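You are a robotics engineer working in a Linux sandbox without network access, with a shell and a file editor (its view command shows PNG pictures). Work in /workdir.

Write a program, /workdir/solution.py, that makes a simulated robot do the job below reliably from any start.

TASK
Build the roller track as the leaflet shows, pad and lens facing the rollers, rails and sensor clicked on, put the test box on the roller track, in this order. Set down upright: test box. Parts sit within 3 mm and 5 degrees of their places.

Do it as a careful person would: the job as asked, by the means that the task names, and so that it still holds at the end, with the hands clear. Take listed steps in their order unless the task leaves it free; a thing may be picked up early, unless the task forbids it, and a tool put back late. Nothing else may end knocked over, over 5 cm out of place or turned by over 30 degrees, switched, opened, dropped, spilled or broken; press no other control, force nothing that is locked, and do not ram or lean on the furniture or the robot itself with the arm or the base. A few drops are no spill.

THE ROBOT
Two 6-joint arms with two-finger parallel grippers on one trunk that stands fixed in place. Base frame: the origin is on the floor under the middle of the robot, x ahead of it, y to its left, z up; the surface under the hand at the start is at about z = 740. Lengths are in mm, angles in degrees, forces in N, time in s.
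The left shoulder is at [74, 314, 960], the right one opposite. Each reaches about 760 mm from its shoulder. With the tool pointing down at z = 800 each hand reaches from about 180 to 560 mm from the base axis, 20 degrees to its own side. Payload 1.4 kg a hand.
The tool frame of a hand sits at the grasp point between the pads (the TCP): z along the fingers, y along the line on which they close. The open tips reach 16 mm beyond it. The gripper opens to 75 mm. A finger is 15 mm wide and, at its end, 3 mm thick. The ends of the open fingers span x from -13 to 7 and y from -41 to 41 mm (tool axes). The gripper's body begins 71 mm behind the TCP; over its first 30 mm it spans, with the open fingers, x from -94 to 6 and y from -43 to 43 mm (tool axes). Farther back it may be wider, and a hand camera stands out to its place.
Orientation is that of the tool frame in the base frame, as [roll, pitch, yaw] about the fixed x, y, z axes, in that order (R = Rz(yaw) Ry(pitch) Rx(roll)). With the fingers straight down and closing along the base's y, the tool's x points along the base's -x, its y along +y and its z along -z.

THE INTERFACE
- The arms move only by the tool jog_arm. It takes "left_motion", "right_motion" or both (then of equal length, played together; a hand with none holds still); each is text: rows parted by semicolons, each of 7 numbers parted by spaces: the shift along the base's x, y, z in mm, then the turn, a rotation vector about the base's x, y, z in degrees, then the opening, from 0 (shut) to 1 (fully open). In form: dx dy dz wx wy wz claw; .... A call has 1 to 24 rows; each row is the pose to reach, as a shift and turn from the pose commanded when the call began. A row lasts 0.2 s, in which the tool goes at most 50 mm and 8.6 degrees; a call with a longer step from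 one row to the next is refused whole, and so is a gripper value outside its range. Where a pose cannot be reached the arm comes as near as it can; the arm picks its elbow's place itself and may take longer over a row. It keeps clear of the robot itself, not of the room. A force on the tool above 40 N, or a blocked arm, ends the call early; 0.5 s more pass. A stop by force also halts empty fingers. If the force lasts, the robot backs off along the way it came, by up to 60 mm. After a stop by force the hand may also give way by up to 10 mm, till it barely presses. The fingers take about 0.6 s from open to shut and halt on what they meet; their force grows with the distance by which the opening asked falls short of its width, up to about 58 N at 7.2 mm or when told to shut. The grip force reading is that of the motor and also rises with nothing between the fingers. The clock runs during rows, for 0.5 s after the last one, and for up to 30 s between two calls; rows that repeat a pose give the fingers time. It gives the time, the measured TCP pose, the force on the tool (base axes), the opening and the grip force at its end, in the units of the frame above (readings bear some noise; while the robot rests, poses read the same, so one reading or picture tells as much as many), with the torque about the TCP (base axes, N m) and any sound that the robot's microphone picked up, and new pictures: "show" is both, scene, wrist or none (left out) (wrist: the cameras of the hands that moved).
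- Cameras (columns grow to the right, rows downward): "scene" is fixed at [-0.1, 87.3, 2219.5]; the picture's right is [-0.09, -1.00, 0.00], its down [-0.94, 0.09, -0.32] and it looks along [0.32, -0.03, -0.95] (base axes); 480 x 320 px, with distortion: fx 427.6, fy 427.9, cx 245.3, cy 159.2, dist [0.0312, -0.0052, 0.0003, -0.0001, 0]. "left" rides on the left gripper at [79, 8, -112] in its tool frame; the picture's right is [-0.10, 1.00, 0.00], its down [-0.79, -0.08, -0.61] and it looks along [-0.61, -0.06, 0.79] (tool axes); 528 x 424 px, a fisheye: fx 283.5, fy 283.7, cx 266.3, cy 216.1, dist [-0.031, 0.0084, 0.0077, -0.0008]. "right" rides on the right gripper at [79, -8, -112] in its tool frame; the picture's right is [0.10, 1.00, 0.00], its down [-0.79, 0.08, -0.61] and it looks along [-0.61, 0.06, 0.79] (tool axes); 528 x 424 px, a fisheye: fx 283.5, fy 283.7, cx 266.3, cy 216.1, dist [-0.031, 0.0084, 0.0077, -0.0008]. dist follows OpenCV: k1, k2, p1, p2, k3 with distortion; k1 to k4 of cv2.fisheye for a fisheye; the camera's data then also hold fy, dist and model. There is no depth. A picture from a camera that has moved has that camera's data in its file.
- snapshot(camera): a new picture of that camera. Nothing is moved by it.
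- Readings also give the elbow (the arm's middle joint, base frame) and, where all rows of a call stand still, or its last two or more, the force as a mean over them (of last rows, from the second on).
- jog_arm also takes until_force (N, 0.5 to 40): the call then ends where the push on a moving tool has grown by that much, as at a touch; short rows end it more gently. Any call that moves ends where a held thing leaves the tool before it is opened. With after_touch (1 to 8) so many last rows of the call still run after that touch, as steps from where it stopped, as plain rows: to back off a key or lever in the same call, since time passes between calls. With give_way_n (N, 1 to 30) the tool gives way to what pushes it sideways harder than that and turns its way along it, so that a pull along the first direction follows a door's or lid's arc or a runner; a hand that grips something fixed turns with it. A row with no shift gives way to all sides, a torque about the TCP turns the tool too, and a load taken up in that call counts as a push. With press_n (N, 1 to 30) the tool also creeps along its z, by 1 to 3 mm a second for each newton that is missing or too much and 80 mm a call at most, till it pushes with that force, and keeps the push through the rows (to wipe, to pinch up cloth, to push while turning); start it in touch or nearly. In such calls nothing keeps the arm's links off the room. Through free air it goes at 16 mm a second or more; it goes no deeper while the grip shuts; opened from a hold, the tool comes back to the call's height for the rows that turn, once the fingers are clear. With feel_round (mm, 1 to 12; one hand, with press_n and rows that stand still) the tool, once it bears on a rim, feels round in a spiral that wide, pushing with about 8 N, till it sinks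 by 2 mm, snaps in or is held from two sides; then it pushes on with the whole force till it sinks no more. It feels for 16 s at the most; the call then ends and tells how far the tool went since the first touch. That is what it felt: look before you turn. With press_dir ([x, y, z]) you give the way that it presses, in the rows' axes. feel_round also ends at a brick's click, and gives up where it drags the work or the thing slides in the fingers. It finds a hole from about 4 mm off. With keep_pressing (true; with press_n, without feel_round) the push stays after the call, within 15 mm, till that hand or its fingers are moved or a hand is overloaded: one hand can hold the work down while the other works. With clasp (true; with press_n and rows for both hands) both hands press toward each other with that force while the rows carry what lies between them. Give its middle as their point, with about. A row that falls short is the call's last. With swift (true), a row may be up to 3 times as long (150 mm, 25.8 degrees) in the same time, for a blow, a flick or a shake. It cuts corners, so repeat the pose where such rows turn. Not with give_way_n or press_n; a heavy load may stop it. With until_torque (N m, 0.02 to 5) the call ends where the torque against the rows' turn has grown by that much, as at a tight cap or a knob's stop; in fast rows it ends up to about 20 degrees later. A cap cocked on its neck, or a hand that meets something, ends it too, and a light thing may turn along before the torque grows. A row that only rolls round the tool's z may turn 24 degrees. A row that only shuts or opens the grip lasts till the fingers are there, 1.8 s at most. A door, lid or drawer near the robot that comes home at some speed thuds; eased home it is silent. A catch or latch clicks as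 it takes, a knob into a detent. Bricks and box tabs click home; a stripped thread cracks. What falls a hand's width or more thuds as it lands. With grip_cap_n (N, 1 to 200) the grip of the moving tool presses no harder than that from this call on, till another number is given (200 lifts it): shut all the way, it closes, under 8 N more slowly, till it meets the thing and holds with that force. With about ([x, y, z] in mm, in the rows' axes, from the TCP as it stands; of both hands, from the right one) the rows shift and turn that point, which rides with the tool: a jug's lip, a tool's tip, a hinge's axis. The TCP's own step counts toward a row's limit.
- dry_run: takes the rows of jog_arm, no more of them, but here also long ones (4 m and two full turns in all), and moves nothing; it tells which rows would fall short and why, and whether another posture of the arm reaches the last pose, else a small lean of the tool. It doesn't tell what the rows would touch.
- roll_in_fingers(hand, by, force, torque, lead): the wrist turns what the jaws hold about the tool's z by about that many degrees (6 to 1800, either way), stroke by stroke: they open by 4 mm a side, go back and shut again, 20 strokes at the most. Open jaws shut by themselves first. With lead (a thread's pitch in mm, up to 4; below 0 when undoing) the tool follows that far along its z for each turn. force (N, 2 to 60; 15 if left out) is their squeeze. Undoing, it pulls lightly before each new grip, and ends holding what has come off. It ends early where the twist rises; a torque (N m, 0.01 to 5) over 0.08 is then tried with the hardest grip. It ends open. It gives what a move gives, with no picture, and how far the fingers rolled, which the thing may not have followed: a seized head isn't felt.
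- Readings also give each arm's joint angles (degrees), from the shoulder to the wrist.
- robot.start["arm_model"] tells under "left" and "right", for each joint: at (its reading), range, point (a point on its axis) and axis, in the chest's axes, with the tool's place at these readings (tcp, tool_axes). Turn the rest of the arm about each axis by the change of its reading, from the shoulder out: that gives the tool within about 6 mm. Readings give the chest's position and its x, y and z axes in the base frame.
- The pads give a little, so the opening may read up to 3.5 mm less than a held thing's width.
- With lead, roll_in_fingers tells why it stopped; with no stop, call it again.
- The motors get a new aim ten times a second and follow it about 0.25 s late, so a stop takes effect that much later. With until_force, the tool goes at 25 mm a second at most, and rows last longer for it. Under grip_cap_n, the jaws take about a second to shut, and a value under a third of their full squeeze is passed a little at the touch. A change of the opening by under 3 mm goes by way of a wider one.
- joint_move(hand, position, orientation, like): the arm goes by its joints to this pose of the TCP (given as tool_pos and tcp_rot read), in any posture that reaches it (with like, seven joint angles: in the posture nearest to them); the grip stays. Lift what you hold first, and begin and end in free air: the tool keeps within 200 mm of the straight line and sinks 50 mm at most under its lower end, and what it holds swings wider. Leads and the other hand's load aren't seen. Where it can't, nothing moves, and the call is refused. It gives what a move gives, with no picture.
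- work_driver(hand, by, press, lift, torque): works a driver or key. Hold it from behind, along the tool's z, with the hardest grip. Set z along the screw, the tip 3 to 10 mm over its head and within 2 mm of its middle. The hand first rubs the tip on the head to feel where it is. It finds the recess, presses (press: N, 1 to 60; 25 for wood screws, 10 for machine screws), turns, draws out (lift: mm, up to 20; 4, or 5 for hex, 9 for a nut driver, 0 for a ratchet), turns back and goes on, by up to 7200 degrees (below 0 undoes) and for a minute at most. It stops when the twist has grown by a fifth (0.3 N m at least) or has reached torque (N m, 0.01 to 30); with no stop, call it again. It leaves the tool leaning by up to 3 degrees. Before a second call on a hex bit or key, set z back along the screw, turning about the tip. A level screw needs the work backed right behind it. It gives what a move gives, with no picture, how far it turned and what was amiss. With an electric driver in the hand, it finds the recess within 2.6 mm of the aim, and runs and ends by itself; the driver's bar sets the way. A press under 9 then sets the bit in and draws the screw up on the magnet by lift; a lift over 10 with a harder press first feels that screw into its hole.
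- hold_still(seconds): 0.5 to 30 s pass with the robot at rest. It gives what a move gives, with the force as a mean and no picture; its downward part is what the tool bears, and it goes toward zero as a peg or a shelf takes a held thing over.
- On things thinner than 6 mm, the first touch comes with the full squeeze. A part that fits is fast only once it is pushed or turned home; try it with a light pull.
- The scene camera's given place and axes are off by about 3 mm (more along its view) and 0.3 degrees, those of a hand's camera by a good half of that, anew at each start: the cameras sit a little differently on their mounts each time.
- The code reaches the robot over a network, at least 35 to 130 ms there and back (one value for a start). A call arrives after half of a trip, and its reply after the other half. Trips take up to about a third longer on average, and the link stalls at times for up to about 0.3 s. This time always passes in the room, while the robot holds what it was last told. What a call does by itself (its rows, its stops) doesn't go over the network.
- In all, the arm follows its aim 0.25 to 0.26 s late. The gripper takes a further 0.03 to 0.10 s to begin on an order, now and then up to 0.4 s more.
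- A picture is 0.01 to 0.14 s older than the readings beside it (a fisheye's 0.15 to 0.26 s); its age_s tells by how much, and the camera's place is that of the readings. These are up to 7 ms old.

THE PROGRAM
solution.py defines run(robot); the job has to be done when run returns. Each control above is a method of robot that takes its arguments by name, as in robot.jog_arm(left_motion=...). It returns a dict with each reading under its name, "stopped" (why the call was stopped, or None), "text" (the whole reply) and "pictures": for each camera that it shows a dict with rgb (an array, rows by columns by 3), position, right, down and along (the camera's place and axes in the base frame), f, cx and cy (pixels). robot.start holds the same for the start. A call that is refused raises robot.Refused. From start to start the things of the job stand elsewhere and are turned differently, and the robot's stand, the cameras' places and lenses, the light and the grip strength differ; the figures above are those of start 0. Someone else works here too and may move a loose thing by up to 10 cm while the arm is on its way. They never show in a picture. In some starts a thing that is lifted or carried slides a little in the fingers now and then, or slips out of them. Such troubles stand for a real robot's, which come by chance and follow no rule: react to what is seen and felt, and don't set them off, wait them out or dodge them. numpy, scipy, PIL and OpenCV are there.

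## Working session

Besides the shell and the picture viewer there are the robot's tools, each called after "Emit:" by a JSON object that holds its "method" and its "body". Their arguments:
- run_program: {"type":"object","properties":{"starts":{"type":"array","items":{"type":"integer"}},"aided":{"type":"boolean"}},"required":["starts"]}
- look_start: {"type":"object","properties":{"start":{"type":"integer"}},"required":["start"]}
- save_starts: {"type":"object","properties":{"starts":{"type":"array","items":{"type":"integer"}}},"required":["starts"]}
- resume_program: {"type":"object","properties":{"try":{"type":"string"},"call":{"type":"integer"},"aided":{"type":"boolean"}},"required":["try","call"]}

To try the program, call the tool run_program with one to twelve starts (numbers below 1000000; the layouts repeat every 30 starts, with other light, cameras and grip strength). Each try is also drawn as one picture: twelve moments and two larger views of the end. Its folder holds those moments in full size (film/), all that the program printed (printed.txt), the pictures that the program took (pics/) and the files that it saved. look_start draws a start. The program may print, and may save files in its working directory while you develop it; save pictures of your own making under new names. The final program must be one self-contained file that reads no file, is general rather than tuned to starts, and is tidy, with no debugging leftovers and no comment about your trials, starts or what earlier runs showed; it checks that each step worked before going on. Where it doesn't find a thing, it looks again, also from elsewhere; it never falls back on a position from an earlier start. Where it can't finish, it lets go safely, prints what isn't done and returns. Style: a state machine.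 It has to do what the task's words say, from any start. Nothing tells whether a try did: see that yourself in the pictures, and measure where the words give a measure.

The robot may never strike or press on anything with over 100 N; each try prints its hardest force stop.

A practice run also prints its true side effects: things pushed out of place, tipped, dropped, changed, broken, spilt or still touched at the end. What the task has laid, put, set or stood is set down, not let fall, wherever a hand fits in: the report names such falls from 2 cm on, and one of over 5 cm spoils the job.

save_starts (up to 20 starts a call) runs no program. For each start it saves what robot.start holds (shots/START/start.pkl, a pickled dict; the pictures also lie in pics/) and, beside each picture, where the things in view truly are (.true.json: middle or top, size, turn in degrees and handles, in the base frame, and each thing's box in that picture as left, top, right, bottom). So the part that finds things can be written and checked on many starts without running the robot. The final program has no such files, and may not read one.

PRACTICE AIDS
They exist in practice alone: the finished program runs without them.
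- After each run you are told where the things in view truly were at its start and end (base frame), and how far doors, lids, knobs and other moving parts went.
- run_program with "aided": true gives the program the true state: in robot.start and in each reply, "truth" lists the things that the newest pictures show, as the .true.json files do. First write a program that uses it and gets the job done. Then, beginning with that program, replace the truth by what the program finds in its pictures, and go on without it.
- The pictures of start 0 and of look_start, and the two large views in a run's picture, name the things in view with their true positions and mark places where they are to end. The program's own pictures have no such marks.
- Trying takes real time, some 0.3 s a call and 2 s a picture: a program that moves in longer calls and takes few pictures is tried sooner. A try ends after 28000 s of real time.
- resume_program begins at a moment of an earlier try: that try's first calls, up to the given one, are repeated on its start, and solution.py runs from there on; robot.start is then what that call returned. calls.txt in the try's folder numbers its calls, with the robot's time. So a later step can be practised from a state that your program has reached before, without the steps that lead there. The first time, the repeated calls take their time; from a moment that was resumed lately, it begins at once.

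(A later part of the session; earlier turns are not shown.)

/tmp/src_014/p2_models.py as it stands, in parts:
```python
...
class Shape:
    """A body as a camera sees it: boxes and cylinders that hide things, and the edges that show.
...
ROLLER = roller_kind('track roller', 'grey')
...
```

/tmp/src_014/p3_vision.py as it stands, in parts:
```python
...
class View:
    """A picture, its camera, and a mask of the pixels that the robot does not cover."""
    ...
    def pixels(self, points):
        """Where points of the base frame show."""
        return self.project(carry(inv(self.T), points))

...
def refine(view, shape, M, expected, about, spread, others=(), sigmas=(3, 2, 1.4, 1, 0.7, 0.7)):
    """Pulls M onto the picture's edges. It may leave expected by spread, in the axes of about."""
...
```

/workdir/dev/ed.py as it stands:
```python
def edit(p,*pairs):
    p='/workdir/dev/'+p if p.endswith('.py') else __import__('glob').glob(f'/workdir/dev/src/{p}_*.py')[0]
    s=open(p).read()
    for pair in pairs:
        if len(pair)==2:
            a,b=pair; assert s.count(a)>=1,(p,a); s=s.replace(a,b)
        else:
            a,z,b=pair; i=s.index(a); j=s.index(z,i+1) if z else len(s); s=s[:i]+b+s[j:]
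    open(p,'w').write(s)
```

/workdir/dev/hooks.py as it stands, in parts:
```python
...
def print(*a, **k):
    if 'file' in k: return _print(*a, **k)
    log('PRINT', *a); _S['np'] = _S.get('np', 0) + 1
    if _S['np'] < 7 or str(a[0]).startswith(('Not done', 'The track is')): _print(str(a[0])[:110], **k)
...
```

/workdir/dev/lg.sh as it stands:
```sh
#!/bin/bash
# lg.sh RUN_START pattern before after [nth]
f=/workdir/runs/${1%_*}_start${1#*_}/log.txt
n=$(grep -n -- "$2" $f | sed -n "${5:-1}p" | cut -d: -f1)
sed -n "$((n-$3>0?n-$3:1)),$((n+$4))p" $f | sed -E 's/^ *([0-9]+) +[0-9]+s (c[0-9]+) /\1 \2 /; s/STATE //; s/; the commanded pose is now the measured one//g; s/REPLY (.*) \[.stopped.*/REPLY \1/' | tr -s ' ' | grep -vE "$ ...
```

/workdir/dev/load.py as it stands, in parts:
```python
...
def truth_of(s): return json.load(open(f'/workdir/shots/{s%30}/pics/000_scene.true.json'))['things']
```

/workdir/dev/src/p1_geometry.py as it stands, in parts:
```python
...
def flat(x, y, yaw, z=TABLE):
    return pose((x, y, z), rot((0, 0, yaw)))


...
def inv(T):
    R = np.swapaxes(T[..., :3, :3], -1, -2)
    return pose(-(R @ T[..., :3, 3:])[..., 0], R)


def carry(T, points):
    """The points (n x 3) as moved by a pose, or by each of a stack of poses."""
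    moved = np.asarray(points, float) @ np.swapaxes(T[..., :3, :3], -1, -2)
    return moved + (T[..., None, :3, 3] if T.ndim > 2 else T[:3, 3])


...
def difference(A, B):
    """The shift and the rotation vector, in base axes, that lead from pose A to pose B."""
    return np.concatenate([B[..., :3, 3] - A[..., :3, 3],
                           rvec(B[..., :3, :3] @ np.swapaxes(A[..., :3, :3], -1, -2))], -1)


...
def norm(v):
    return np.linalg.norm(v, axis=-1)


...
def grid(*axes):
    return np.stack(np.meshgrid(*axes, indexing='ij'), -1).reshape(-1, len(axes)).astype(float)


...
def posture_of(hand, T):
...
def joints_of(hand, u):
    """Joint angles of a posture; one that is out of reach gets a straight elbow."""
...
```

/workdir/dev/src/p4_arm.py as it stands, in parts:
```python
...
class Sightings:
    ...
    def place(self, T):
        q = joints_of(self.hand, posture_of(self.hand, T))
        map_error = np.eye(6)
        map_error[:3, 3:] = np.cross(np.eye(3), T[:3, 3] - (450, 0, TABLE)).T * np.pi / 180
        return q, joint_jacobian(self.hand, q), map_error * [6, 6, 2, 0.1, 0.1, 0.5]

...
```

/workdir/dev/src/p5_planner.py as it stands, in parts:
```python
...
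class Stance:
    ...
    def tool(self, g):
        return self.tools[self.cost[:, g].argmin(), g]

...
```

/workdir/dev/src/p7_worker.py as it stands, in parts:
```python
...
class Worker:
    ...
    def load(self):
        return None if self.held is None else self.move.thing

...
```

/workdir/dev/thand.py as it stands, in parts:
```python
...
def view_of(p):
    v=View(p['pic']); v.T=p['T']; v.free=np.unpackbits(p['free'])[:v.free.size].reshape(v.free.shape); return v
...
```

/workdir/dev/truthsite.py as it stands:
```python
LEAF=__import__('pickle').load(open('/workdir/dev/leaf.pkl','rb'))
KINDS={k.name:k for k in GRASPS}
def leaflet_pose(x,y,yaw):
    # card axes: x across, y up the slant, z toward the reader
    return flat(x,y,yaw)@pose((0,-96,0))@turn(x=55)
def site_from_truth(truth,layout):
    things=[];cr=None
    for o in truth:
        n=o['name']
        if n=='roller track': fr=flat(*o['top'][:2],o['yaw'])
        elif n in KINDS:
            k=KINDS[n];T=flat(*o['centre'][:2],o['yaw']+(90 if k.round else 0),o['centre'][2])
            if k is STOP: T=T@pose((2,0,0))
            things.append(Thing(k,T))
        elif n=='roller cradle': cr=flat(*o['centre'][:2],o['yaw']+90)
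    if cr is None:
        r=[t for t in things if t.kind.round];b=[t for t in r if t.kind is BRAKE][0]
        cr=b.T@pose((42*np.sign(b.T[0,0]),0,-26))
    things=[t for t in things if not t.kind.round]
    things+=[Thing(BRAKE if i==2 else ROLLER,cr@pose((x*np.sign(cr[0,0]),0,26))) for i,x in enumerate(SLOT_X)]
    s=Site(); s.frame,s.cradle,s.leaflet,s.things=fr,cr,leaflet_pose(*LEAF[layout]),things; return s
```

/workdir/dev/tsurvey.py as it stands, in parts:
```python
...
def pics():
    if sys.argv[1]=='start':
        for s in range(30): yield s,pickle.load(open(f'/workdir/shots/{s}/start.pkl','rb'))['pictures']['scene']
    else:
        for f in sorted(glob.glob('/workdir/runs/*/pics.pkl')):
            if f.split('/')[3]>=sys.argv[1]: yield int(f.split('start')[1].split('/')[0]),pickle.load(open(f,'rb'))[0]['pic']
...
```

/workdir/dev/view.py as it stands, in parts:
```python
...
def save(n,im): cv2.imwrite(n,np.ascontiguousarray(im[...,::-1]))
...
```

```bash
cd /workdir/dev; X="colour|fit n1[0-9][0-9][0-9]" ./lg.sh 017_35 "does not go home" 42 3; echo; X="colour|fit n" ./lg.sh 017_42 "does not go home" 18 3;  echo; X="colour|fit n" ./lg.sh 017_32 "does not go home" 18 3
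```

```text
299 c199 p48 fit n86 0.84 of 110 [ 0.1 -0.6 0.2 -0.1 -0. -0.2]
299 c199 p48 hover [ 1.7 -1.6 -0.7 -0.2 0.4 0.2]
302 c200 p48 down [ 0.1 -0.7 -0.6 0.1 0.3 -0.1]
304 c202 p48 bring
311 c206 p49 fit n86 0.50 of 88 [-0.7 0.1 -1.1 0.1 -0.8 0.2]
311 c206 p49 fit n86 0.74 of 87 [-3.5 0.1 -0.8 0.2 0.2 0.3]
311 c206 p49 fit n3318 0.75 of 1499 [ 1.1 -3. 2.1 0.7 0.8 -0.4]
311 c206 p49 feet [-3.1 -0.6 54.9] [-1.8 -0.7 55.1] turn [ 0.1 0.6 -0.5]
311 c206 p49 align
316 c209 p50 fit n86 0.71 of 82 [-0.2 -0.1 0.2 0. -0.1 0. ]
316 c209 p50 fit n86 0.73 of 83 [-0.8 -0.1 1.2 -0. -0.4 -0. ]
316 c209 p50 fit n3318 0.75 of 1335 [ 0.2 0.1 -0.2 0. 0.1 -0.1]
316 c209 p50 feet [-0.1 -2.4 22.2] [-0.1 -2.4 21.8] turn [-0.2 0.3 -0. ]
316 c209 p50 push_home
320 c212 p51 fit n86 0.46 of 75 [-0.1 -0.5 0.1 0.1 0.3 0.2]
320 c212 p51 fit n86 0.70 of 60 [-0.9 -0.1 -0.2 -0. 3.8 -0.1]
320 c212 p51 fit n3318 0.76 of 1329 [ 1.3 0.4 0.7 0. 0.3 -0.1]
320 c212 p51 feet [-0.1 -1.2 22.7] [-0.9 -1.5 13.8] turn [-3.8 0.2 0.3]
326 c216 p52 fit n86 0.57 of 23 [ 0.4 0.5 0.7 -0.1 0.6 -0.1]
326 c216 p52 fit n86 0.75 of 33 [-3.7 -0.3 1.1 -0. -0.6 -0.1]
326 c216 p52 fit n3318 0.75 of 1149 [-0.3 -0.4 -0.8 -0. -0. -0. ]
326 c216 p52 feet [-0. 5.7 1.7] [0.9 5.7 4.7] turn [ 1.3 0.1 -0.4]
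331 c220 p53 fit n86 0.73 of 24 [-0.1 -0.1 -0.1 -0. -0.2 -0.1]
331 c220 p53 fit n86 0.78 of 23 [ 0.4 0. 0.2 -0.1 0.9 -0.1]
331 c220 p53 fit n3318 0.77 of 1111 [ 1.3 1.7 -0.3 -0. 0.1 -0.2]
331 c220 p53 feet [ 0.1 5.2 -0.4] [1.7 5.1 5.1] turn [ 2.4 0.6 -0.6]
336 c224 p54 fit n86 0.72 of 22 [ 0. -0.1 0. -0. -0.1 -0. ]
336 c224 p54 fit n86 0.76 of 18 [ 0.5 -0.1 -2.2 0.1 0.9 0.1]
336 c224 p54 fit n3318 0.78 of 1101 [ 1. -0. -0.4 -0.1 0.2 -0.1]
336 c224 p54 feet [ 0.1 5.1 -1.7] [1.6 4.9 5.3] turn [ 3. 0.5 -0.7]
342 c228 p55 fit n86 0.68 of 23 [ 0.2 0. 0.3 -0. 0.5 -0.1]
342 c228 p55 fit n86 0.63 of 37 [-2.4 -0.8 0.4 0.2 -3. 0.3]
342 c228 p55 fit n3318 0.77 of 1080 [ 1.3 -0.2 -0.2 0.1 0.2 -0. ]
342 c228 p55 feet [ 0.1 5.1 -0.4] [1.3 4.8 7.8] turn [ 3.5 1. -0.5]
344 c229 p55 PRINT push_home: the brake roller does not go home
344 c229 p55 recover
346 c230 p55 bring
348 c233 p56 fit n86 0.59 of 63 [ 0.4 -0.1 -0.3 0. 0.1 0. ]

120 c71 p17 feet [-0.3 2.3 21.3] [0. 1. 3.1] turn [-7.8 0.5 -0.2]
126 c75 p18 feet [-0.7 5.2 6. ] [ 0.1 5.1 10.5] turn [ 1.9 0.8 -0.3]
132 c79 p19 feet [0.1 5. 3.2] [ 1.1 4.8 10.5] turn [ 3.1 1.1 -0.4]
137 c83 p20 feet [-0.1 5. 0.9] [ 1.1 4.7 10. ] turn [ 3.9 1.1 -0.4]
142 c87 p21 feet [ 0.1 5. -0.9] [ 1.1 4.5 10.1] turn [ 4.7 1.2 -0.4]
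144 c88 p21 PRINT push_home: the track roller does not go home
144 c88 p21 recover
146 c89 p21 bring

91 c47 p11 feet [ 1.5 0.1 21.5] [ 3.2 -0.1 14.5] turn [-3. -1.6 -0.7]
96 c51 p12 feet [ 1.5 0.8 21.9] [ 2.8 0.6 14.1] turn [-3.3 -1.8 -0.5]
101 c55 p13 feet [ 1.5 1.8 22. ] [ 2.6 1.6 14.1] turn [-3.4 -2.3 -0.4]
107 c59 p14 feet [-5.9 4.3 15. ] [-10.2 4.2 17.9] turn [ 1.2 -0.9 1.8]
109 c60 p14 PRINT push_home: the track roller does not go home
109 c60 p14 recover
111 c61 p14 bring
```

```bash
cd /workdir/dev; cat load.py | head -30; cat > tfeet.py <<'E'
# tfeet.py RUN_START from to : true offset of the target from its place, and the believed one (frame axes)
from load import *
r=sys.argv[1]; n,st=r.split('_'); P=pickle.load(open(f'/workdir/runs/{n}_start{st}/pics.pkl','rb'))
fr=[o for o in truth_of(int(st)%30) if o['name']=='roller track'][0]; F=flat(*fr['top'][:2],-90)
np.set_printoptions(precision=1,sign=' ')
for i in range(int(sys.argv[2]),int(sys.argv[3])+1):
    p=P[i]; s=p.get('state')
    if not s or s['target'] is None: continue
    name=s['things'][s['target']][0]; G=F@inv(s['frame']); place=G@s['place']; tool=G@p['T']@inv(p['mount'])
    ref=tool@s['held'] if s['held'] is not None else G@s['things'][s['target']][1]
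    o=min((o for o in p['truth'] if o['name']==name),key=lambda o:norm(o['centre']-ref[:3,3]),default=None)
    if o is None: print(i,'unseen'); continue
    c=np.array(o['centre'])
    print(i,p['step'],'true off',(c-place[:3,3])@F[:3,:3],'true in tool',carry(inv(tool),c),'held before',s['held'][:3,3] if s['held'] is not None else None,{k:v for k,v in o.items() if k in('turn','tilt','turn_deg')})
E
python3 tfeet.py 017_35 47 56; python3 tfeet.py 017_42 13 22; python3 -c "
import pickle;P=pickle.load(open('/workdir/runs/017_start35/pics.pkl','rb'));print(P[52]['truth'][0])"
```

```text
import os; os.environ['OMP_NUM_THREADS']='1';os.environ['OPENBLAS_NUM_THREADS']='1'
import sys,pickle,json,glob,time; sys.path.insert(0,'/workdir/dev')
import view as vw
log=lambda *a:None
for _f in sorted(glob.glob('/workdir/dev/src/p*.py'))+['/workdir/dev/truthsite.py']: exec(compile(open(_f).read(),_f,'exec'))
np.set_printoptions(precision=2,suppress=True,linewidth=200)
def truth_of(s): return json.load(open(f'/workdir/shots/{s%30}/pics/000_scene.true.json'))['things']
47 approach true off [-398.   -88.   -17.5] true in tool [ 21.7   4.6  84.1] held before None {'tilt': 90}
48 grasp true off [-398.   -88.   -17.5] true in tool [-0.4  5.3 46.8] held before None {'tilt': 90}
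49 bring true off [-2.  -3.  56.5] true in tool [-16.9  -0.4  16. ] held before [-14.8  -0.   19.3] {'tilt': 89}
50 align true off [-0.  -5.  23.5] true in tool [-16.9  -0.2  16.1] held before [-18.2  -0.   18.5] {'tilt': 89}
51 push_home true off [-0.  -4.  20.5] true in tool [-16.6  -0.5  16.2] held before [-18.4  -0.1  18.7] {'tilt': 85}
52 push_home true off [-0.  -1.   3.5] true in tool [-16.4   0.1  16.4] held before [-17.8  -0.   19.5] {'tilt': 88}
53 push_home true off [-0.  -2.   2.5] true in tool [-16.2   0.5  16.1] held before [-21.8  -0.3  20.4] {'tilt': 89}
54 push_home true off [-0.  -2.   1.5] true in tool [-15.9   0.5  16.6] held before [-22.   -0.3  20.3] {'tilt': 89}
55 push_home true off [-0.  -2.   4.5] true in tool [-16.4   0.5  16.2] held before [-21.8  -0.3  20.5] {'tilt': 90}
56 bring true off [ -0.  -12.   50.5] true in tool [-16.4  -0.3  15.9] held before [-21.4  -0.2  21. ] {'tilt': 86}
13 approach true off [-354.   -90.   -17.5] true in tool [ 12.7   5.2  78.5] held before None {'tilt': 90}
14 grasp true off [-354.   -90.   -17.5] true in tool [-2.3  7.  41.7] held before None {'tilt': 90}
15 bring true off [-0.  -3.  51.5] true in tool [-18.6  -0.2  10.7] held before [-17.5  -0.   11.7] {'tilt': 89}
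16 align true off [ 1.  -7.  25.5] true in tool [-18.6   0.4   9.8] held before [-22.3   0.4  15.4] {'tilt': 89}
17 push_home true off [-0.  -4.  14.5] true in tool [-18.1  -0.1  12.4] held before [-22.1   0.4  15.4] {'tilt': 79}
18 push_home true off [-0.  -1.   8.5] true in tool [-17.4  -0.3  13.2] held before [-22.4  -0.   16.7] {'tilt': 84}
19 push_home true off [ 1.  -1.   6.5] true in tool [-17.3  -0.4  13.7] held before [-22.4  -0.   16.7] {'tilt': 85}
20 push_home true off [-0.  -2.   5.5] true in tool [-16.8   0.5  12.8] held before [-22.4  -0.   16.7] {'tilt': 86}
21 push_home true off [ 1.  -2.   4.5] true in tool [-16.8  -0.4  12.9] held before [-22.4  -0.   16.7] {'tilt': 87}
22 bring true off [  1.  -11.   49.5] true in tool [-17.   -0.2  13.6] held before [-22.4  -0.   16.7] {'tilt': 81}
{'name': 'track roller', 'centre': [455.0, 35.0, 784.0], 'size': [25.0, 25.0, 144.0], 'yaw': -90.0, 'tilt': 90, 'foot_top_z': [769.0, 799.0]}
```

```bash
cd /workdir/dev; python3 pp.py 017_35:49 017_35:50 017_35:51 017_35:52 017_35:53 017_35:55:raw
```

```text
(no output)
```

View /tmp/a.png

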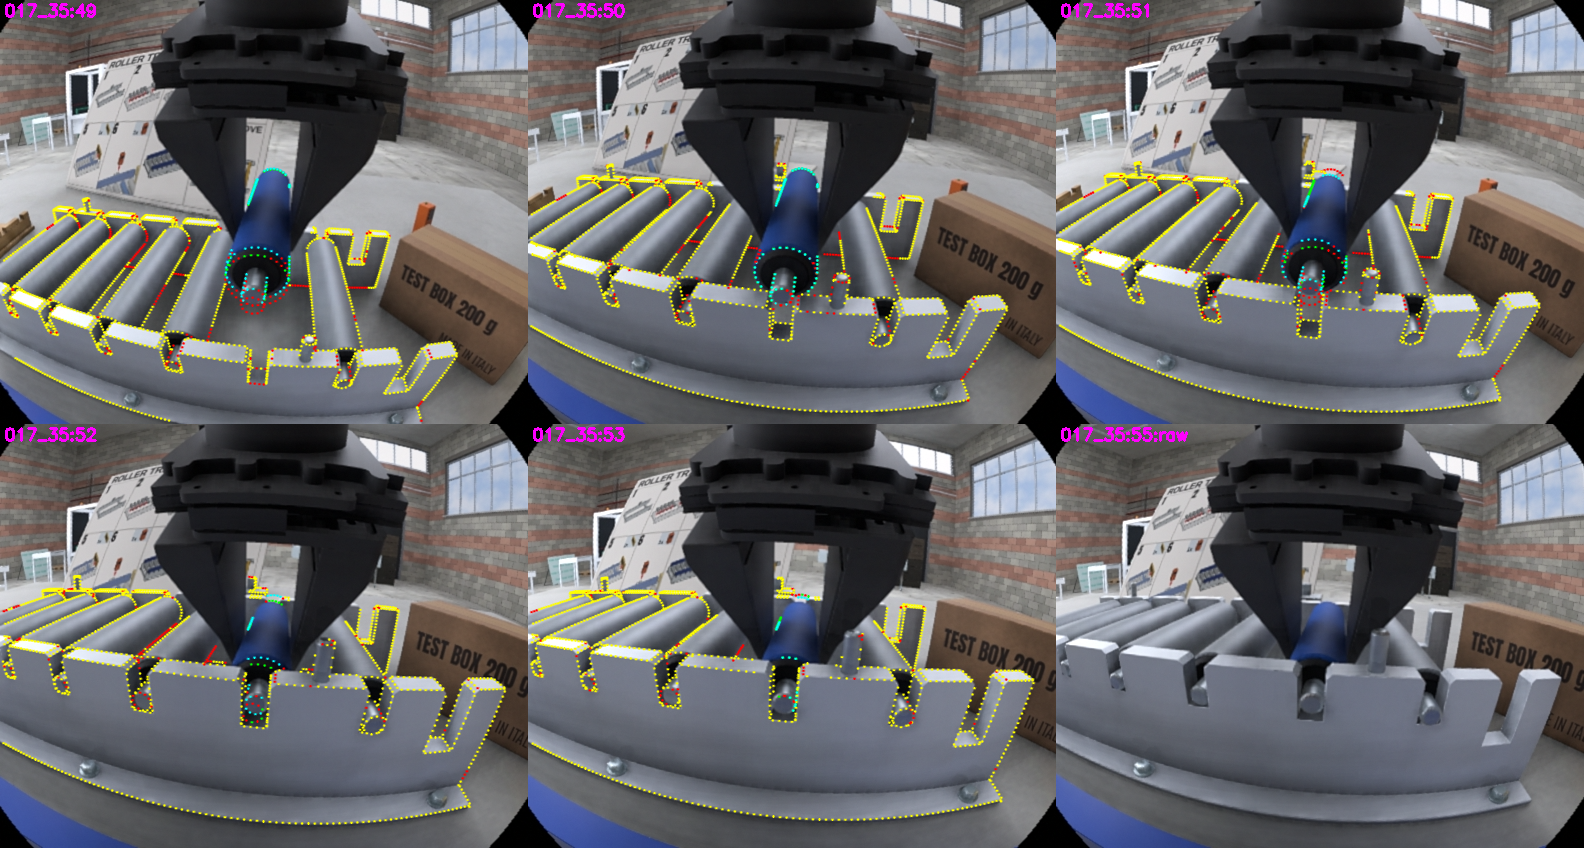

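```bash
cd /workdir/dev; python3 - <<'E'
from load import *
ims=[]
for r,idx in (('017_start35',[46,47,48,49,50]),('017_start42',[13,14,15,16,17]),('017_start31',[5,6,7,8,9])):
    P=pickle.load(open(f'/workdir/runs/{r}/pics.pkl','rb'))
    for i in idx:
        p=P[i]; s=p['state']
        if s['target'] is None: continue
        v=View(p['pic']); v.T=p['T']
        T=p['T']@inv(p['mount'])@s['held'] if s['held'] is not None else s['things'][s['target']][1]
        e=carry(T,[(0,62,0),(0,-62,0)]); e=e[norm(e-v.T[:3,3]).argmin()]
        u,w=v.pixels(e[None])[0]
        M=np.array([[-4,0,160+4*u],[0,-4,160+4*w]],float)
        im=cv2.warpAffine(p['pic']['rgb'],M,(320,320),flags=cv2.INTER_CUBIC); im=(255*(im/255.)**.6).astype('u1')
        cv2.putText(im,f'{r[-2:]}:{i}',(4,16),0,.55,(255,0,255),2); ims.append(im)
vw.save('/tmp/a.png',vw.grid(ims,5))
E
```

```text
(no output)
```

View /tmp/a.png

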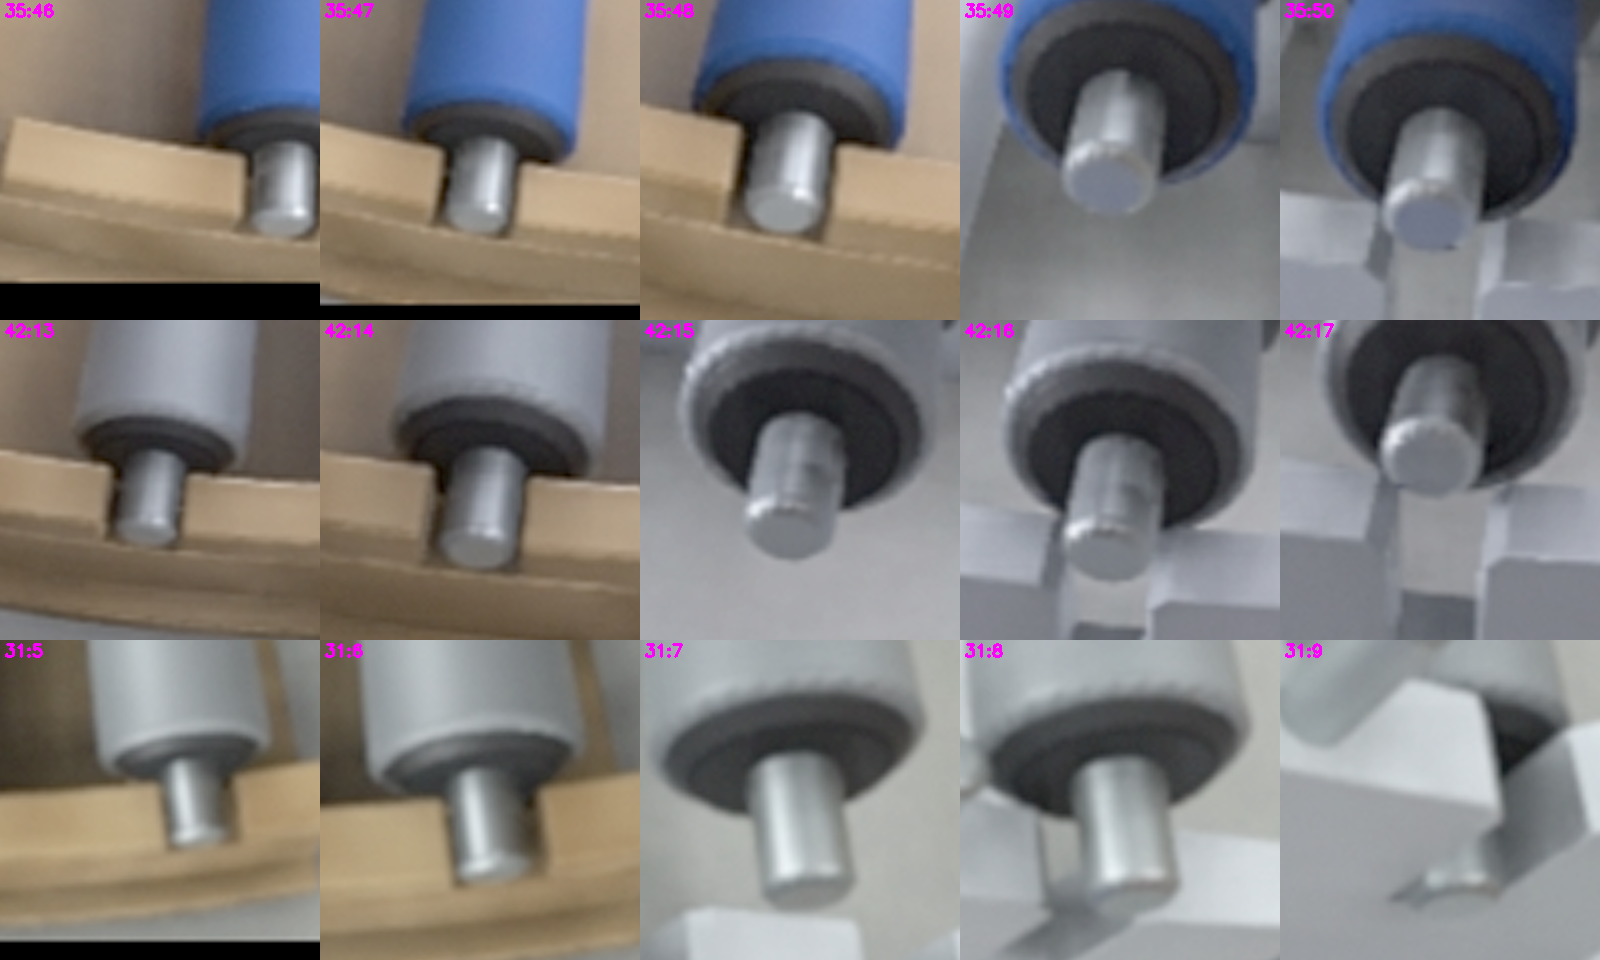

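```bash
cd /workdir/dev; cat > troller.py <<'E'
from load import *
from thand import view_of, site_of
D=[]
for f in sorted(glob.glob('/workdir/runs/017_start*/pics.pkl')):
    st=int(f.split('start')[-1].split('/')[0]); P=pickle.load(open(f,'rb')); n=0
    fr=[o for o in truth_of(st) if o['name']=='roller track'][0]; F=flat(*fr['top'][:2],-90)
    for i,p in enumerate(P):
        s=p.get('state')
        if not s or s['held'] is None or p['step'] not in('bring','align') or 'T0' not in p or P[i-1]['step'] not in ('grasp','bring') or P[i-2]['step'] not in('grasp','approach'): continue
        name=s['things'][s['target']][0]
        if 'roller' not in name: continue
        about=inv(p['mount']); tool=F@inv(s['frame'])@p['T']@about
        j=i
        while P[j-1]['step']!='grasp': j-=1
        first=P[j]['state']['held']
        o=min((o for o in p['truth'] if o['name']==name),key=lambda o:norm(o['centre']-(tool@first)[:3,3]),default=None)
        if o is None: continue
        v=view_of(p); v.rgb=None
        D.append((f'{st}:{i}',v,about,first,carry(inv(tool),np.array(o['centre']))))
def shape_of(q):
    hb,y1,r1,y2,r2,y3,r3=q
    return Shape(cylinders=[(1,(0,0,0),12.5,hb)]+[(1,(0,(y2+71.5)/2*s,0),4,(71.5-y2)/2) for s in(1,-1)],
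       rings=[(1,(0,y*s,0),r) for s in(1,-1) for y,r in((y1,r1),(y2,r2),(y2,4),(y3,r3))],step=2)
def ev(shape,spread=(5,1.5,5,.5,5,.5),D=D):
    E=[];S=[]
    for _,v,about,first,c in D:
        f=refine(v,shape,about@first,about@first,about,spread); H=inv(about)@f.M
        ax=H[:3,1]*np.sign(H[0,1]); up=np.cross((0,1,0),ax)
        E.append([(H[:3,3]-c)@ax,(H[:3,3]-c)@up]); S.append(f.share)
    return np.array(E),np.array(S)
if __name__=='__main__':
    print(len(D))
    E=np.array([[(H[:3,3]-c)@(H[:3,1]*np.sign(H[0,1])),(H[:3,3]-c)@np.cross((0,1,0),H[:3,1]*np.sign(H[0,1]))] for _,_,_,H,c in D]); print('prior',E.mean(0),E.std(0),np.abs(E).max(0))
    for nm,sh in(('old',ROLLER.shape),('new',shape_of([57.3,58,11.3,60,9.7,72,3.5]))):
        for sp in((5,1.5,5,.5,5,.5),(1.3,1,1.3,.5,.8,.5)):
            E,S=ev(sh,sp); print(nm,E.mean(0),E.std(0),np.abs(E).max(0),S.mean())
    q=np.array([57.3,58,11.3,60,9.7,72,3.5]); sub=D[::2]
    cost=lambda q:(lambda E,S:-S.mean()+.02*np.minimum(E**2,9).mean())(*ev(shape_of(q),D=sub))
    best=cost(q)
    for step in(.6,.4,.25):
        for k in range(7):
            for sg in(1,-1):
                for _ in range(4):
                    t=q.copy(); t[k]+=sg*step; c=cost(t)
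                    if c<best: best,q=c,t
                    else: break
        print(q,round(best,3),flush=True)
    for sp in((5,1.5,5,.5,5,.5),(1.3,1,1.3,.5,.8,.5)):
        E,S=ev(shape_of(q),sp); print(E.mean(0),E.std(0),np.abs(E).max(0),S.mean())
E
time python3 troller.py
```

```text
146
prior [ 0.49 -1.12] [0.85 1.07] [2.29 4.27]
old [-0.96 -1.74] [1.4  0.95] [5.48 4.08] 0.6600568853568949
old [-0.13 -1.03] [0.78 0.65] [2.26 2.71] 0.6342931985670612
new [-0.5 -1.1] [0.65 0.7 ] [2.4  3.01] 0.6831700222883872
new [-0.4  -0.88] [0.49 0.68] [1.77 2.96] 0.6734654810390954
[54.9 58.  11.3 60.   9.1 70.8  3.5] -0.713
[55.3 58.4 11.3 60.   9.1 70.8  3.5] -0.714
[55.55 58.15 11.3  60.    9.35 70.8   3.5 ] -0.716
[-0.18 -0.45] [0.44 0.7 ] [1.51 3.27] 0.7114297180801352
[-0.28 -0.49] [0.39 0.59] [1.47 2.71] 0.7006500115733525
real	2m20.785s
user	2m18.532s
sys	0m1.606s
```

```bash
cd /workdir/dev; cat > /tmp/e.py <<'E'
import sys; sys.path.insert(0,'/workdir/dev')
from ed import edit
edit('p2',('    return Shape(cylinders=[(1, (0, 0, 0), 12.5, 58)]','def block_shape','''    return Shape(cylinders=[(1, (0, 0, 0), 12.5, 55.6)] + [(1, (0, 65.7 * s, 0), 4, 5.7) for s in ends], step=2,
                 rings=[(1, (0, y * s, 0), r) for s in ends for y, r in ((58.1, 11.3), (60, 9.35), (60, 4), (70.8, 3.5))])


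'''),('entry=18, feet=[(0, -67, 0), (0, 67, 0)], wiggle=(2.5, 0, 0.8))','entry=25, feet=[(0, -67, 0), (0, 67, 0)], wiggle=(2.5, 1, 0.8))'))
E
python3 /tmp/e.py; X="colour|fit n" W=150 ./lg.sh 017_40 "beside its pins" 16 60 | grep -v "^[0-9]* c[0-9]* p[0-9]* \(bring\|recover\)$"; grep -c "" ../runs/017_start40/log.txt;  grep PRINT ../runs/017_start40/log.txt | cut -c1-100 | awk '{$2="";print}' | uniq -f3 -c
```

```text
349 c236 p54 feet [-0.2 -7.2 15.3] [ -0.2 -10.1 14.2] turn [-1.2 0.3 -0.8]
352 c239 p55 feet [-0. -7. 15.3] [ -0. -10.1 13.7] turn [-1.5 0.4 -0.8]
352 c239 p55 find_pins
359 c242 p56 feet [ 3.4 -10.7 3.5] [ 3.3 -10.4 8.4] turn [-3.2 -1.3 0.1]
359 c242 p56 PRINT find_pins: the rail is beside its pins
364 c247 p57 feet [ -1.4 -19.1 8.7] [ -1.4 -17.5 7.5] turn [-6. 0.3 0.4]
364 c247 p57 align
368 c250 p58 feet [-1.4 -7.2 17.6] [ -1.4 -10. 15.5] turn [-1. 0.6 -0.8]
372 c254 p59 feet [-0.6 -6.7 14.3] [ -0.7 -10. 12.4] turn [-1.5 0.5 -0.9]
376 c258 p60 feet [-0.5 -6.8 15.9] [ -0.5 -10. 13.6] turn [-1.2 0.6 -0.9]
380 c262 p61 feet [ 0.6 -7.7 11.4] [ 0.6 -10.2 10.6] turn [-1.7 0.2 -0.7]
380 c262 p61 find_pins
387 c265 p62 feet [ 2.8 -10.7 3.9] [ 2.8 -10.4 7.4] turn [-3.5 -1. 0. ]
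387 c265 p62 PRINT find_pins: the rail is beside its pins
393 c270 p63 feet [ 0.4 -18.5 3.9] [ 0.4 -14.4 7.2] turn [-6.5 -0.9 1.1]
393 c270 p63 align
398 c274 p64 feet [-1.4 -5.5 18.4] [-1.5 -9.9 15.1] turn [-0.5 0.9 -1.2]
402 c278 p65 feet [ 1. -6.3 13.7] [ 1. -10.1 14. ] turn [-0.9 -0.1 -1. ]
406 c282 p66 feet [ 1.2 -9. 10.6] [ 1.2 -10.1 11.3] turn [-2.3 -0.2 -0.3]
1119
      2 359  c242 p56 PRINT find_pins: the rail is beside its pins
      1 428  c295 p69 PRINT find_pins: the left arm stopped: out of reach
      3 433  c298 p69 PRINT bring: the left arm stopped: out of reach
      3 658  c453 p103 PRINT push_home: the end stop does not go home
      1 837  c581 p132 PRINT bring: the left arm stopped: out of reach
      2 962  c644 p145 PRINT feel_seat: the photo sensor does not find its seat
      1 1096  c737 p166 PRINT The test box is not in its place.
      1 1154  c781 p177 PRINT The track is built and the test box is on it.
```

```bash
cd /workdir/dev; python3 - <<'E'
from load import *
P=pickle.load(open('/workdir/runs/017_start40/pics.pkl','rb'))
np.set_printoptions(precision=1,sign=' ')
for i in list(range(50,58))+list(range(69,76))+list(range(97,106)):
    p=P[i]; h=p['cam']; tool=p['T']@inv(p['mount'])
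    J=lambda T:joints_of(h,posture_of(h,T))
    print(i,h,p['step'],'read',J(p['read']),'aim-read',J(p['aim'])-J(p['read']),'true-read',difference(p['read'],tool))
E
X="colour|fit n" W=150 ./lg.sh 017_40 "end stop does not go home" 14 1;  grep "approach guide\|approach end\|approach test\|approach photo" ../runs/017_start40/log.txt | cut -c1-230|tr -s ' '
```

```text
50 left grasp read [   8.4   33.5  120.7   25.1   62.7   94.6] aim-read [ 0.1  0.5 -0.1 -0.  -0.3 -0.1] true-read [ 1.7  5.4 10.7 -2.6 -2.   3.1]
51 left bring read [  2.3  76.6  22.4  85.6  63.   88.9] aim-read [-0.1 -0.5 -1.7  0.8 -0.7  0. ] true-read [-1.3 11.3  4.4 -2.8 -1.3  3.4]
52 left align read [  2.4  74.6  28.3  80.4  62.4  88.4] aim-read [ 0.   0.1 -1.2 -1.3 -0.6  1.1] true-read [-1.4 12.   5.4 -2.9 -1.4  3.3]
53 left align read [  2.5  78.3  22.7  83.1  61.6  88.3] aim-read [-0.  -1.1  0.4 -1.5  0.2  1.3] true-read [-1.6 12.   4.9 -2.9 -1.3  3.2]
54 left align read [  2.4  75.7  26.8  81.   62.5  88.6] aim-read [-0.1  0.  -2.1 -0.8 -0.4  1.3] true-read [-2.2 11.6  5.3 -2.9 -1.4  3.2]
55 left align read [  2.5  77.2  23.7  82.8  62.6  88.7] aim-read [-0.2  0.1 -1.1 -1.5 -0.9  1.3] true-read [-2.5 11.3  5.  -2.9 -1.3  3.2]
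56 left find_pins read [  2.4  77.6  26.3  81.2  61.3  89.3] aim-read [-0.1 -0.  -0.6 -2.2  2.8  0.7] true-read [-1.5 10.8  6.2 -3.2 -1.3  3.4]
57 left bring read [  2.3  79.4  20.8  87.3  62.6  89.8] aim-read [-0.1 -1.7 -0.1 -0.3 -0.2 -0.1] true-read [-1.4 11.5  4.  -2.7 -1.2  3.5]
69 left find_pins read [  2.4  79.   21.7  83.5  62.   89.2] aim-read [-0.4  3.7 -0.9 -0.2  1.7  2.7] true-read [-2.9 10.7  6.2 -2.9 -1.6  3.1]
70 left bring read [-48.4  31.  118.   53.7  72.8  35.6] aim-read [-0.2  0.4 -0.8  1.  -0.3 -0.1] true-read [-4.4 11.8  0.2  0.4 -2.9  4. ]
71 left verify read [-49.1  29.  112.5  60.5  70.2  35.7] aim-read [-0.1 -0.6 -0.2  0.3 -0.2 -0.1] true-read [-5.3 12.5  0.2  0.3 -3.   4. ]
72 left approach read [ 32.9  16.3 130.9   0.1  48.  -48. ] aim-read [ 0.3 -0.3  0.2 -0.2 -0.  -0.3] true-read [-6.5  0.8 12.3 -3.1 -0.4  1.1]
73 left grasp read [ 34.5  26.8 131.4 -11.6  48.6 -46.5] aim-read [ 0.2  0.7 -0.  -0.3  0.1  0.2] true-read [-6.3  0.4 12.6 -3.1 -1.   1. ]
74 left grasp read [ 33.9  27.4 131.4 -10.4  48.3 -46.9] aim-read [-0.1  0.3 -0.1  0.  -0.3 -0.1] true-read [-5.9  0.3 12.1 -3.  -0.8  1.1]
75 left grasp read [ 33.6  27.4 131.6 -10.8  48.2 -47.3] aim-read [-0.1 -0.1  0.1  0.2 -0.   0. ] true-read [-6.2 -0.5 11.  -1.9 -1.2  1. ]
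97 right align read [  32.7   45.1   68.8   48.7  100.5   35.6] aim-read [ 0.  -0.8 -0.7 -0.6  0.3  0.1] true-read [ 2.4 -8.7 -6.5 -2.   4.7  4.9]
98 right align read [  32.5   45.7   67.7   49.8  100.3   35.3] aim-read [ 0.   0.  -0.7 -0.4 -0.2 -0. ] true-read [ 2.  -7.4 -6.1 -1.9  4.5  5.1]
99 right push_home read [  32.4   47.    72.5   42.   100.7   35.9] aim-read [-0.1  2.2  1.2  1.1 -1.1 -0.4] true-read [ 2.5 -8.7 -4.7 -2.3  4.2  4.9]
100 right push_home read [  32.6   46.4   73.8   40.7  100.9   35.5] aim-read [-0.1  2.7  1.4  2.1 -1.5 -0.4] true-read [ 3.3 -9.3 -4.6 -2.4  4.   4.7]
101 right push_home read [  32.9   45.9   75.3   39.4  101.1   35.7] aim-read [ 0.1  3.   1.7  3.3 -1.5 -0.5] true-read [  4.3 -10.4  -3.9  -2.3   3.9   4.7]
102 right push_home read [  33.2   45.7   75.7   39.8  101.1   35.8] aim-read [ 0.1  3.5  2.4  3.2 -1.4 -0.5] true-read [  4.7 -10.9  -3.3  -2.3   3.9   4.5]
103 right push_home read [  33.3   45.8   75.7   40.   101.1   35.8] aim-read [ 0.3  4.2  2.8  3.2 -1.3 -0.7] true-read [  5.5 -11.   -2.5  -2.2   3.7   4.4]
104 right bring read [ 32.7  44.3  63.5  54.8  99.9  35.4] aim-read [-0.   0.  -0.7 -0.   0.1 -0. ] true-read [ 2.  -6.3 -5.8 -2.2  4.4  5. ]
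105 right align read [  32.5   44.9   69.3   48.1  100.3   35.5] aim-read [ 0.   0.2 -0.4 -0.4  0.2  0.1] true-read [ 2.3 -7.8 -6.  -2.1  4.5  5. ]
644 c444 p101 feet [1. 4.3 0.8] [1.6 4.2 6.3] turn [ 2.3 -0.1 -0.2]
650 c448 p102 feet [1. 0.5 2.4] [1.6 0.4 6.3] turn [ 1.6 -0.1 -0.3]
656 c452 p103 feet [1.1 0.2 2.5] [1.7 0.2 6.4] turn [ 1.7 -0.2 -0.3]
658 c453 p103 PRINT push_home: the end stop does not go home
658 c453 p103 recover
 311 756s c208 p48 STATE approach guide rail left seat [372. 85. 753.] [574.6 113.7 811. ] tool [-0. -0.5 -0.9] [ 0. -0.5 -0.9] grasp [-60. 0. 8.] [ 0.5 0. -0.9]
 456 1130s c316 p71 STATE approach guide rail left seat [307. -11. 753.] [574.6 113.7 811. ] tool [-0. -0.8 -0.6] [ 0. -0.8 -0.6] grasp [-45. 0. 8.] [ 0.8 0. -0.6]
 534 1250s c373 p84 STATE approach guide rail left seat [259.1 358.7 753. ] [440.6 113.4 811. ] tool [ 0. 0. -1.] [ 0. 0. -1.] grasp [-30. 0. 8.] [ 0. 0. -1.]
 587 1325s c407 p91 STATE approach end stop right seat [ 472.3 -186.4 771. ] [507.9 -47.4 799. ] tool [-0.1 0.2 -1. ] [ 0.3 0. -1. ] grasp [ -2. -25. 21.] [ 0. 0.3 -1. ]
 753 1569s c523 p120 STATE approach end stop right seat [ 496.3 -147.1 771. ] [507.9 -47.4 799. ] tool [ 0.4 0. -0.9] [ 0.4 0. -0.9] grasp [-2. 25. 21.] [ 0. 0.4 -0.9]
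 799 1633s c560 p129 STATE approach photo sensor left via [657.7 44. 765. ] [ 390. -150. 765.] tool [ 0.6 -0.2 -0.8] [ 0.6 -0. -0.8] grasp [0. 0. 9.] [-0.6 0. -0.8]
 860 1717s c595 p135 STATE approach photo sensor right via [ 389.1 -151.6 765. ] [ 390. -150. 765.] tool [ 0. 0. -1.] [ 0. 0. -1.] grasp [0. 0. 9.] [ 0. 0. -1.]
 902 1772s c618 p139 STATE approach photo sensor left seat [ 389.3 -152.3 765. ] [607.8 50.7 823. ] tool [-0. -0.7 -0.8] [ 0.7 0. -0.8] grasp [0. 0. 9.] [ 0. 0.7 -0.8]
 999 1921s c670 p152 STATE approach test box right via [ 477. -365. 775.] [ 290. -100. 775.] tool [ 0. 0. -1.] [ 0. 0. -1.] grasp [ 0. 0. 19.] [ 0. 0. -1.]
 1039 1974s c696 p157 STATE approach test box left seat [ 288.2 -103.5 775. ] [507.6 113.6 831. ] tool [ 0. 0. -1.] [ 0. 0. -1.] grasp [ 0. 0. 19.] [ 0. 0. -1.]
 1096 2063s c737 p166 STATE approach test box left seat [509.7 111.7 828.4] [507.6 113.6 831. ] tool [-0. -0.3 -1. ] [ 0. -0.3 -1. ] grasp [ 0. 0. 19.] [-0.3 0. -1. ]
```

```bash
cd /workdir/dev; python3 tfeet.py 017_40 97 104 | cut -c1-130; for s in 31 39 44 40; do echo == $s; X="colour|fit n" W=190 ./lg.sh 017_$s "does not find its seat" 6 14 | grep -v "\(bring\|recover\|align\|feel_seat\)$"; done
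```

```text
97 align true off [-2. -3. 28.] true in tool [-16.7   0.9  31.9] held before [-17.8  -2.4  28.2] {'tilt': 3}
98 align true off [-1. -2. 29.] true in tool [-17.4  -0.   31.7] held before [-17.7  -2.5  27.3] {'tilt': 4}
99 push_home true off [-2.  5.  2.] true in tool [-17.3   0.5  31.8] held before [-20.2  -2.8  27.1] {'tilt': 2}
100 push_home true off [-2.  5.  1.] true in tool [-17.4   0.7  32. ] held before [-17.8  -2.7  27.7] {'tilt': 1}
101 push_home true off [-2.  4.  0.] true in tool [-17.9   0.7  31.9] held before [-17.8  -2.6  28.1] {'tilt': 0}
102 push_home true off [-2. -0.  0.] true in tool [-17.7   0.8  31.7] held before [-18.1  -2.5  28.2] {'tilt': 0}
103 push_home true off [-2. -0.  0.] true in tool [-17.9   0.8  31.9] held before [-18.6  -2.5  27.5] {'tilt': 0}
104 bring true off [-6. -3. 58.] true in tool [-17.4   0.   32.1] held before [-18.6  -2.5  27.4] {'tilt': 2}
== 31
522 c353 p82 REPLY None ['the right tool went since the first touch: [1.6, 0.0, 1.3]']
525 c357 p83 feet [-4.5 7.8 12.7] turn [8.3 3.4 0.3]
525 c357 p83 PRINT feel_seat: the photo sensor does not find its seat
532 c362 p84 feet [ 0.7 -0.6 45.6] turn [ 0.2 -0.5 -0. ]
536 c365 p85 feet [-0.2 0.3 16. ] turn [ 0.2 -0.1 0. ]
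== 39
524 c325 p77 REPLY None ['the right tool went since the first touch: [1.7, -0.2, 0.5]']
526 c328 p78 feet [-4.2 5.2 10.2] turn [2.6 3.6 1.1]
526 c328 p78 PRINT feel_seat: the photo sensor does not find its seat
531 c332 p79 feet [-0.7 0.7 47.4] turn [0.2 0.5 0. ]
536 c335 p80 feet [-1.2 1.5 16.3] turn [ 0.2 0.2 -0.1]
== 44
518 c335 p80 REPLY None ['the right tool went since the first touch: [1.3, -0.1, 0.8]']
521 c339 p81 feet [-4.1 3.5 11.7] turn [6.2 3.9 0.7]
521 c339 p81 PRINT feel_seat: the photo sensor does not find its seat
526 c343 p82 feet [ 0.8 -0.2 47.6] turn [-0.2 -0.4 -0.1]
530 c346 p83 feet [-0.4 -0.3 16.9] turn [-0. 0.3 0. ]
== 40
961 c641 p144 REPLY None ['the left tool went since the first touch: [8.1, 5.9, -28.3]']
962 c644 p145 feet [ 0.7 24. -30. ] turn [ 6.7 -2.8 2.3]
962 c644 p145 PRINT feel_seat: the photo sensor does not find its seat
967 c648 p146 feet [-2.7 -1.2 42.5] turn [ 0.3 -0.5 -0.3]
971 c651 p147 feet [-0.6 -1.2 16.1] turn [-0.6 0.1 -0.3]
```

```bash
cd /workdir/dev; for s in 31 36 37 39 40 41 43 44 47; do for p in $(grep "STATE feel_seat" ../runs/017_start$s/log.txt | grep -o " p[0-9]*" | tr -d ' p'); do echo "$s: $(python3 tfeet.py 017_$s $p $p | cut -c1-140) | $(grep " p$p  *feet" ../runs/017_start$s/log.txt | sed 's/.*feet//' | tr -s ' ') | $(grep " p$p REPLY" ../runs/017_start$s/log.txt | sed "s/.*touch: //" | cut -c1-60| head -1)"; done; done | tr -s ' '
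```

```text
31: 82 align true off [-2. -0. 13.] true in tool [ 4.1 -0.3 9.7] held before [ 4.7 -0.3 9.2] {'tilt': 1} | [-2.1 -0.5 13.3] turn [0.1 0.1 0.2] | [1.6, 0.0, 1.3]']
31: 85 align true off [ 0. 1. 16.] true in tool [ 3.9 -0.6 9.4] held before [ 4.6 -0.3 9.3] {'tilt': 0} | [-0.2 0.3 16. ] turn [ 0.2 -0.1 0. ] | [-0.3, -0.3, -0.7]', 'heard: snap']
36: 86 align true off [ 0. 1. 12.] true in tool [ 3.1 -0.1 11.3] held before [ 5.2 -0.4 10. ] {'tilt': 1} | [ 0.4 -0.8 12.1] turn [-0. -0.1 0.2] | [-0.9, -0.1, -1.0]', 'heard: snap']
37: 99 align true off [ 1. -0. 16.] true in tool [ 4.4 -0.4 5.7] held before [ 4.3 -0.1 5.2] {'tilt': 1} | [ 0.7 -1.2 16.4] turn [-0.2 -0.1 0.1] | [-0.7, 0.7, -0.9]', 'heard: snap']
39: 77 align true off [-2. -2. 20.] true in tool [ 5.7 0.1 6.4] held before [ 4. -0.3 9.2] {'tilt': 1} | [-1.7 0.7 17.9] turn [0.4 0.1 0.2] | [1.7, -0.2, 0.5]']
39: 80 align true off [-1. -1. 18.] true in tool [ 5.7 -0.3 6.8] held before [ 4.1 -0.2 9.2] {'tilt': 1} | [-1.2 1.5 16.3] turn [ 0.2 0.2 -0.1] | [0.5, -0.4, -0.9]', 'heard: snap']
40: 144 align true off [ 0. 2. 17.] true in tool [ 6.4 -0.2 9.3] held before [ 7.8 -0.1 8.6] {'tilt': 1} | [-0.1 -0.6 16.7] turn [-0.5 -0.2 0.1] | [8.1, 5.9, -28.3]']
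40: 147 align true off [-1. 1. 16.] true in tool [ 7. 0.4 9.2] held before [ 7.7 -0.1 8.6] {'tilt': 2} | [-0.6 -1.2 16.1] turn [-0.6 0.1 -0.3] | [6.8, -2.9, -10.3]']
40: 150 align true off [ 0. 1. 16.] true in tool [ 7. 0.1 9.4] held before [ 7.7 -0.1 8.5] {'tilt': 1} | [ 0.2 -1.2 16.2] turn [-0.4 -0. -0.1] | [-1.2, 0.0, -0.8]', 'heard: snap']
41: 84 align true off [ 0. -2. 18.] true in tool [ 8.2 -0.4 4.3] held before [ 7.9 0.4 6.1] {'tilt': 1} | [-0.8 -1.4 16.9] turn [-0.2 0.1 0.3] | [0.6, -0.2, -0.9]', 'heard: snap']
43: 86 align true off [-1. 2. 17.] true in tool [ 6.1 -0.4 12.2] held before [ 6.6 -0.4 11.2] {'tilt': 0} | [-1. 1.3 17.5] turn [0.4 0. 0. ] | [-1.1, -0.7, -10.1]', 'heard: snap']
44: 80 align true off [-2. -4. 16.] true in tool [ 5.4 -0.4 8.4] held before [ 3.9 -0.3 9.1] {'tilt': 1} | [-2.1 -2.1 16.1] turn [0.5 0. 0.5] | [1.3, -0.1, 0.8]']
44: 83 align true off [ 0. -2. 17.] true in tool [ 5.3 -0.5 8.3] held before [ 3.8 -0.3 9.2] {'tilt': 1} | [-0.4 -0.3 16.9] turn [-0. 0.3 0. ] | [0.2, -0.3, -0.9]', 'heard: snap']
47: 86 align true off [-1. 0. 17.] true in tool [ 5.7 0.1 8.2] held before [ 5.4 -0.2 7.9] {'tilt': 1} | [-0.5 0.5 17.1] turn [-0.1 -0.3 -0.1] | [-0.9, -0.6, -1.0]', 'heard: snap']
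```

```bash
cd /workdir/dev; for s in 31 36 37 39 40 41 43 44 47; do echo "$s: $(grep -E "STATE (find_pins|click_home|press_home|release)|REPLY|  press " ../runs/017_start$s/log.txt | sed -n '/find_pins/,$p' | sed -E "s/.*STATE //; s/.*REPLY None \['heard: ([a-z]*).*/<\1>/; s/.*first touch.*/FEEL/; s/.*was blocked.*/BLOCK/; s/.*REPLY.*/R/; s/.*  press ([0-9]*).*/p\1/" | head -14 | tr '\n' ' ')"; done; X="colour|fit n" W=190 ./lg.sh 017_40 "approach guide rail" 0 24 2 | tail -14
```

```text
31: find_pins click_home <snap> release find_pins click_home <snap> release release FEEL FEEL <pop> release <snap> 
36: find_pins click_home <snap> release find_pins click_home <snap> release release FEEL release release 
37: find_pins click_home <snap> release find_pins click_home <snap> release release release FEEL release release release 
39: find_pins click_home <snap> release find_pins click_home <snap> release release FEEL FEEL release release release 
40: find_pins find_pins find_pins release find_pins click_home <snap> release find_pins click_home <snap> release release release 
41: find_pins click_home <snap> release find_pins click_home <snap> release release FEEL <pop> release <snap> release 
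43: find_pins click_home <snap> release find_pins click_home <snap> release release FEEL release release 
44: find_pins click_home <snap> release find_pins click_home <snap> release release FEEL FEEL release release 
47: find_pins click_home <snap> release find_pins click_home <snap> release release FEEL release release 
456 c316 p71 approach guide rail left seat [307. -11. 753.] [574.6 113.7 811. ] tool [-0. -0.8 -0.6] [ 0. -0.8 -0.6] grasp [-45. 0. 8.] [ 0.8 0. -0.6]
468 c319 p72 grasp
471 c323 p73 hover [-16.3 9.6 1.1 -1.2 -1.7 1.8]
473 c326 p74 hover [-9.7 6.6 1.5 -0.4 -1. 0.7]
477 c330 p75 hover [-8.3 8.2 1.2 -0.7 -0. 1.4]
480 c333 p76 hover [-8. 6.2 0.9 -0.2 -0.9 0.2]
482 c334 p76 down [-7.1 6. 0.6 -0.4 -0.9 0.7]
483 c335 p76 down [-6.5 5.4 0.7 -0.4 -0.8 0.7]
484 c336 p76 down [-5. 4.5 0.3 -0.3 -0.7 0.6]
484 c337 p76 down [-4.2 3.1 0.2 -0.2 -0.6 0.4]
487 c339 p76 bring
```

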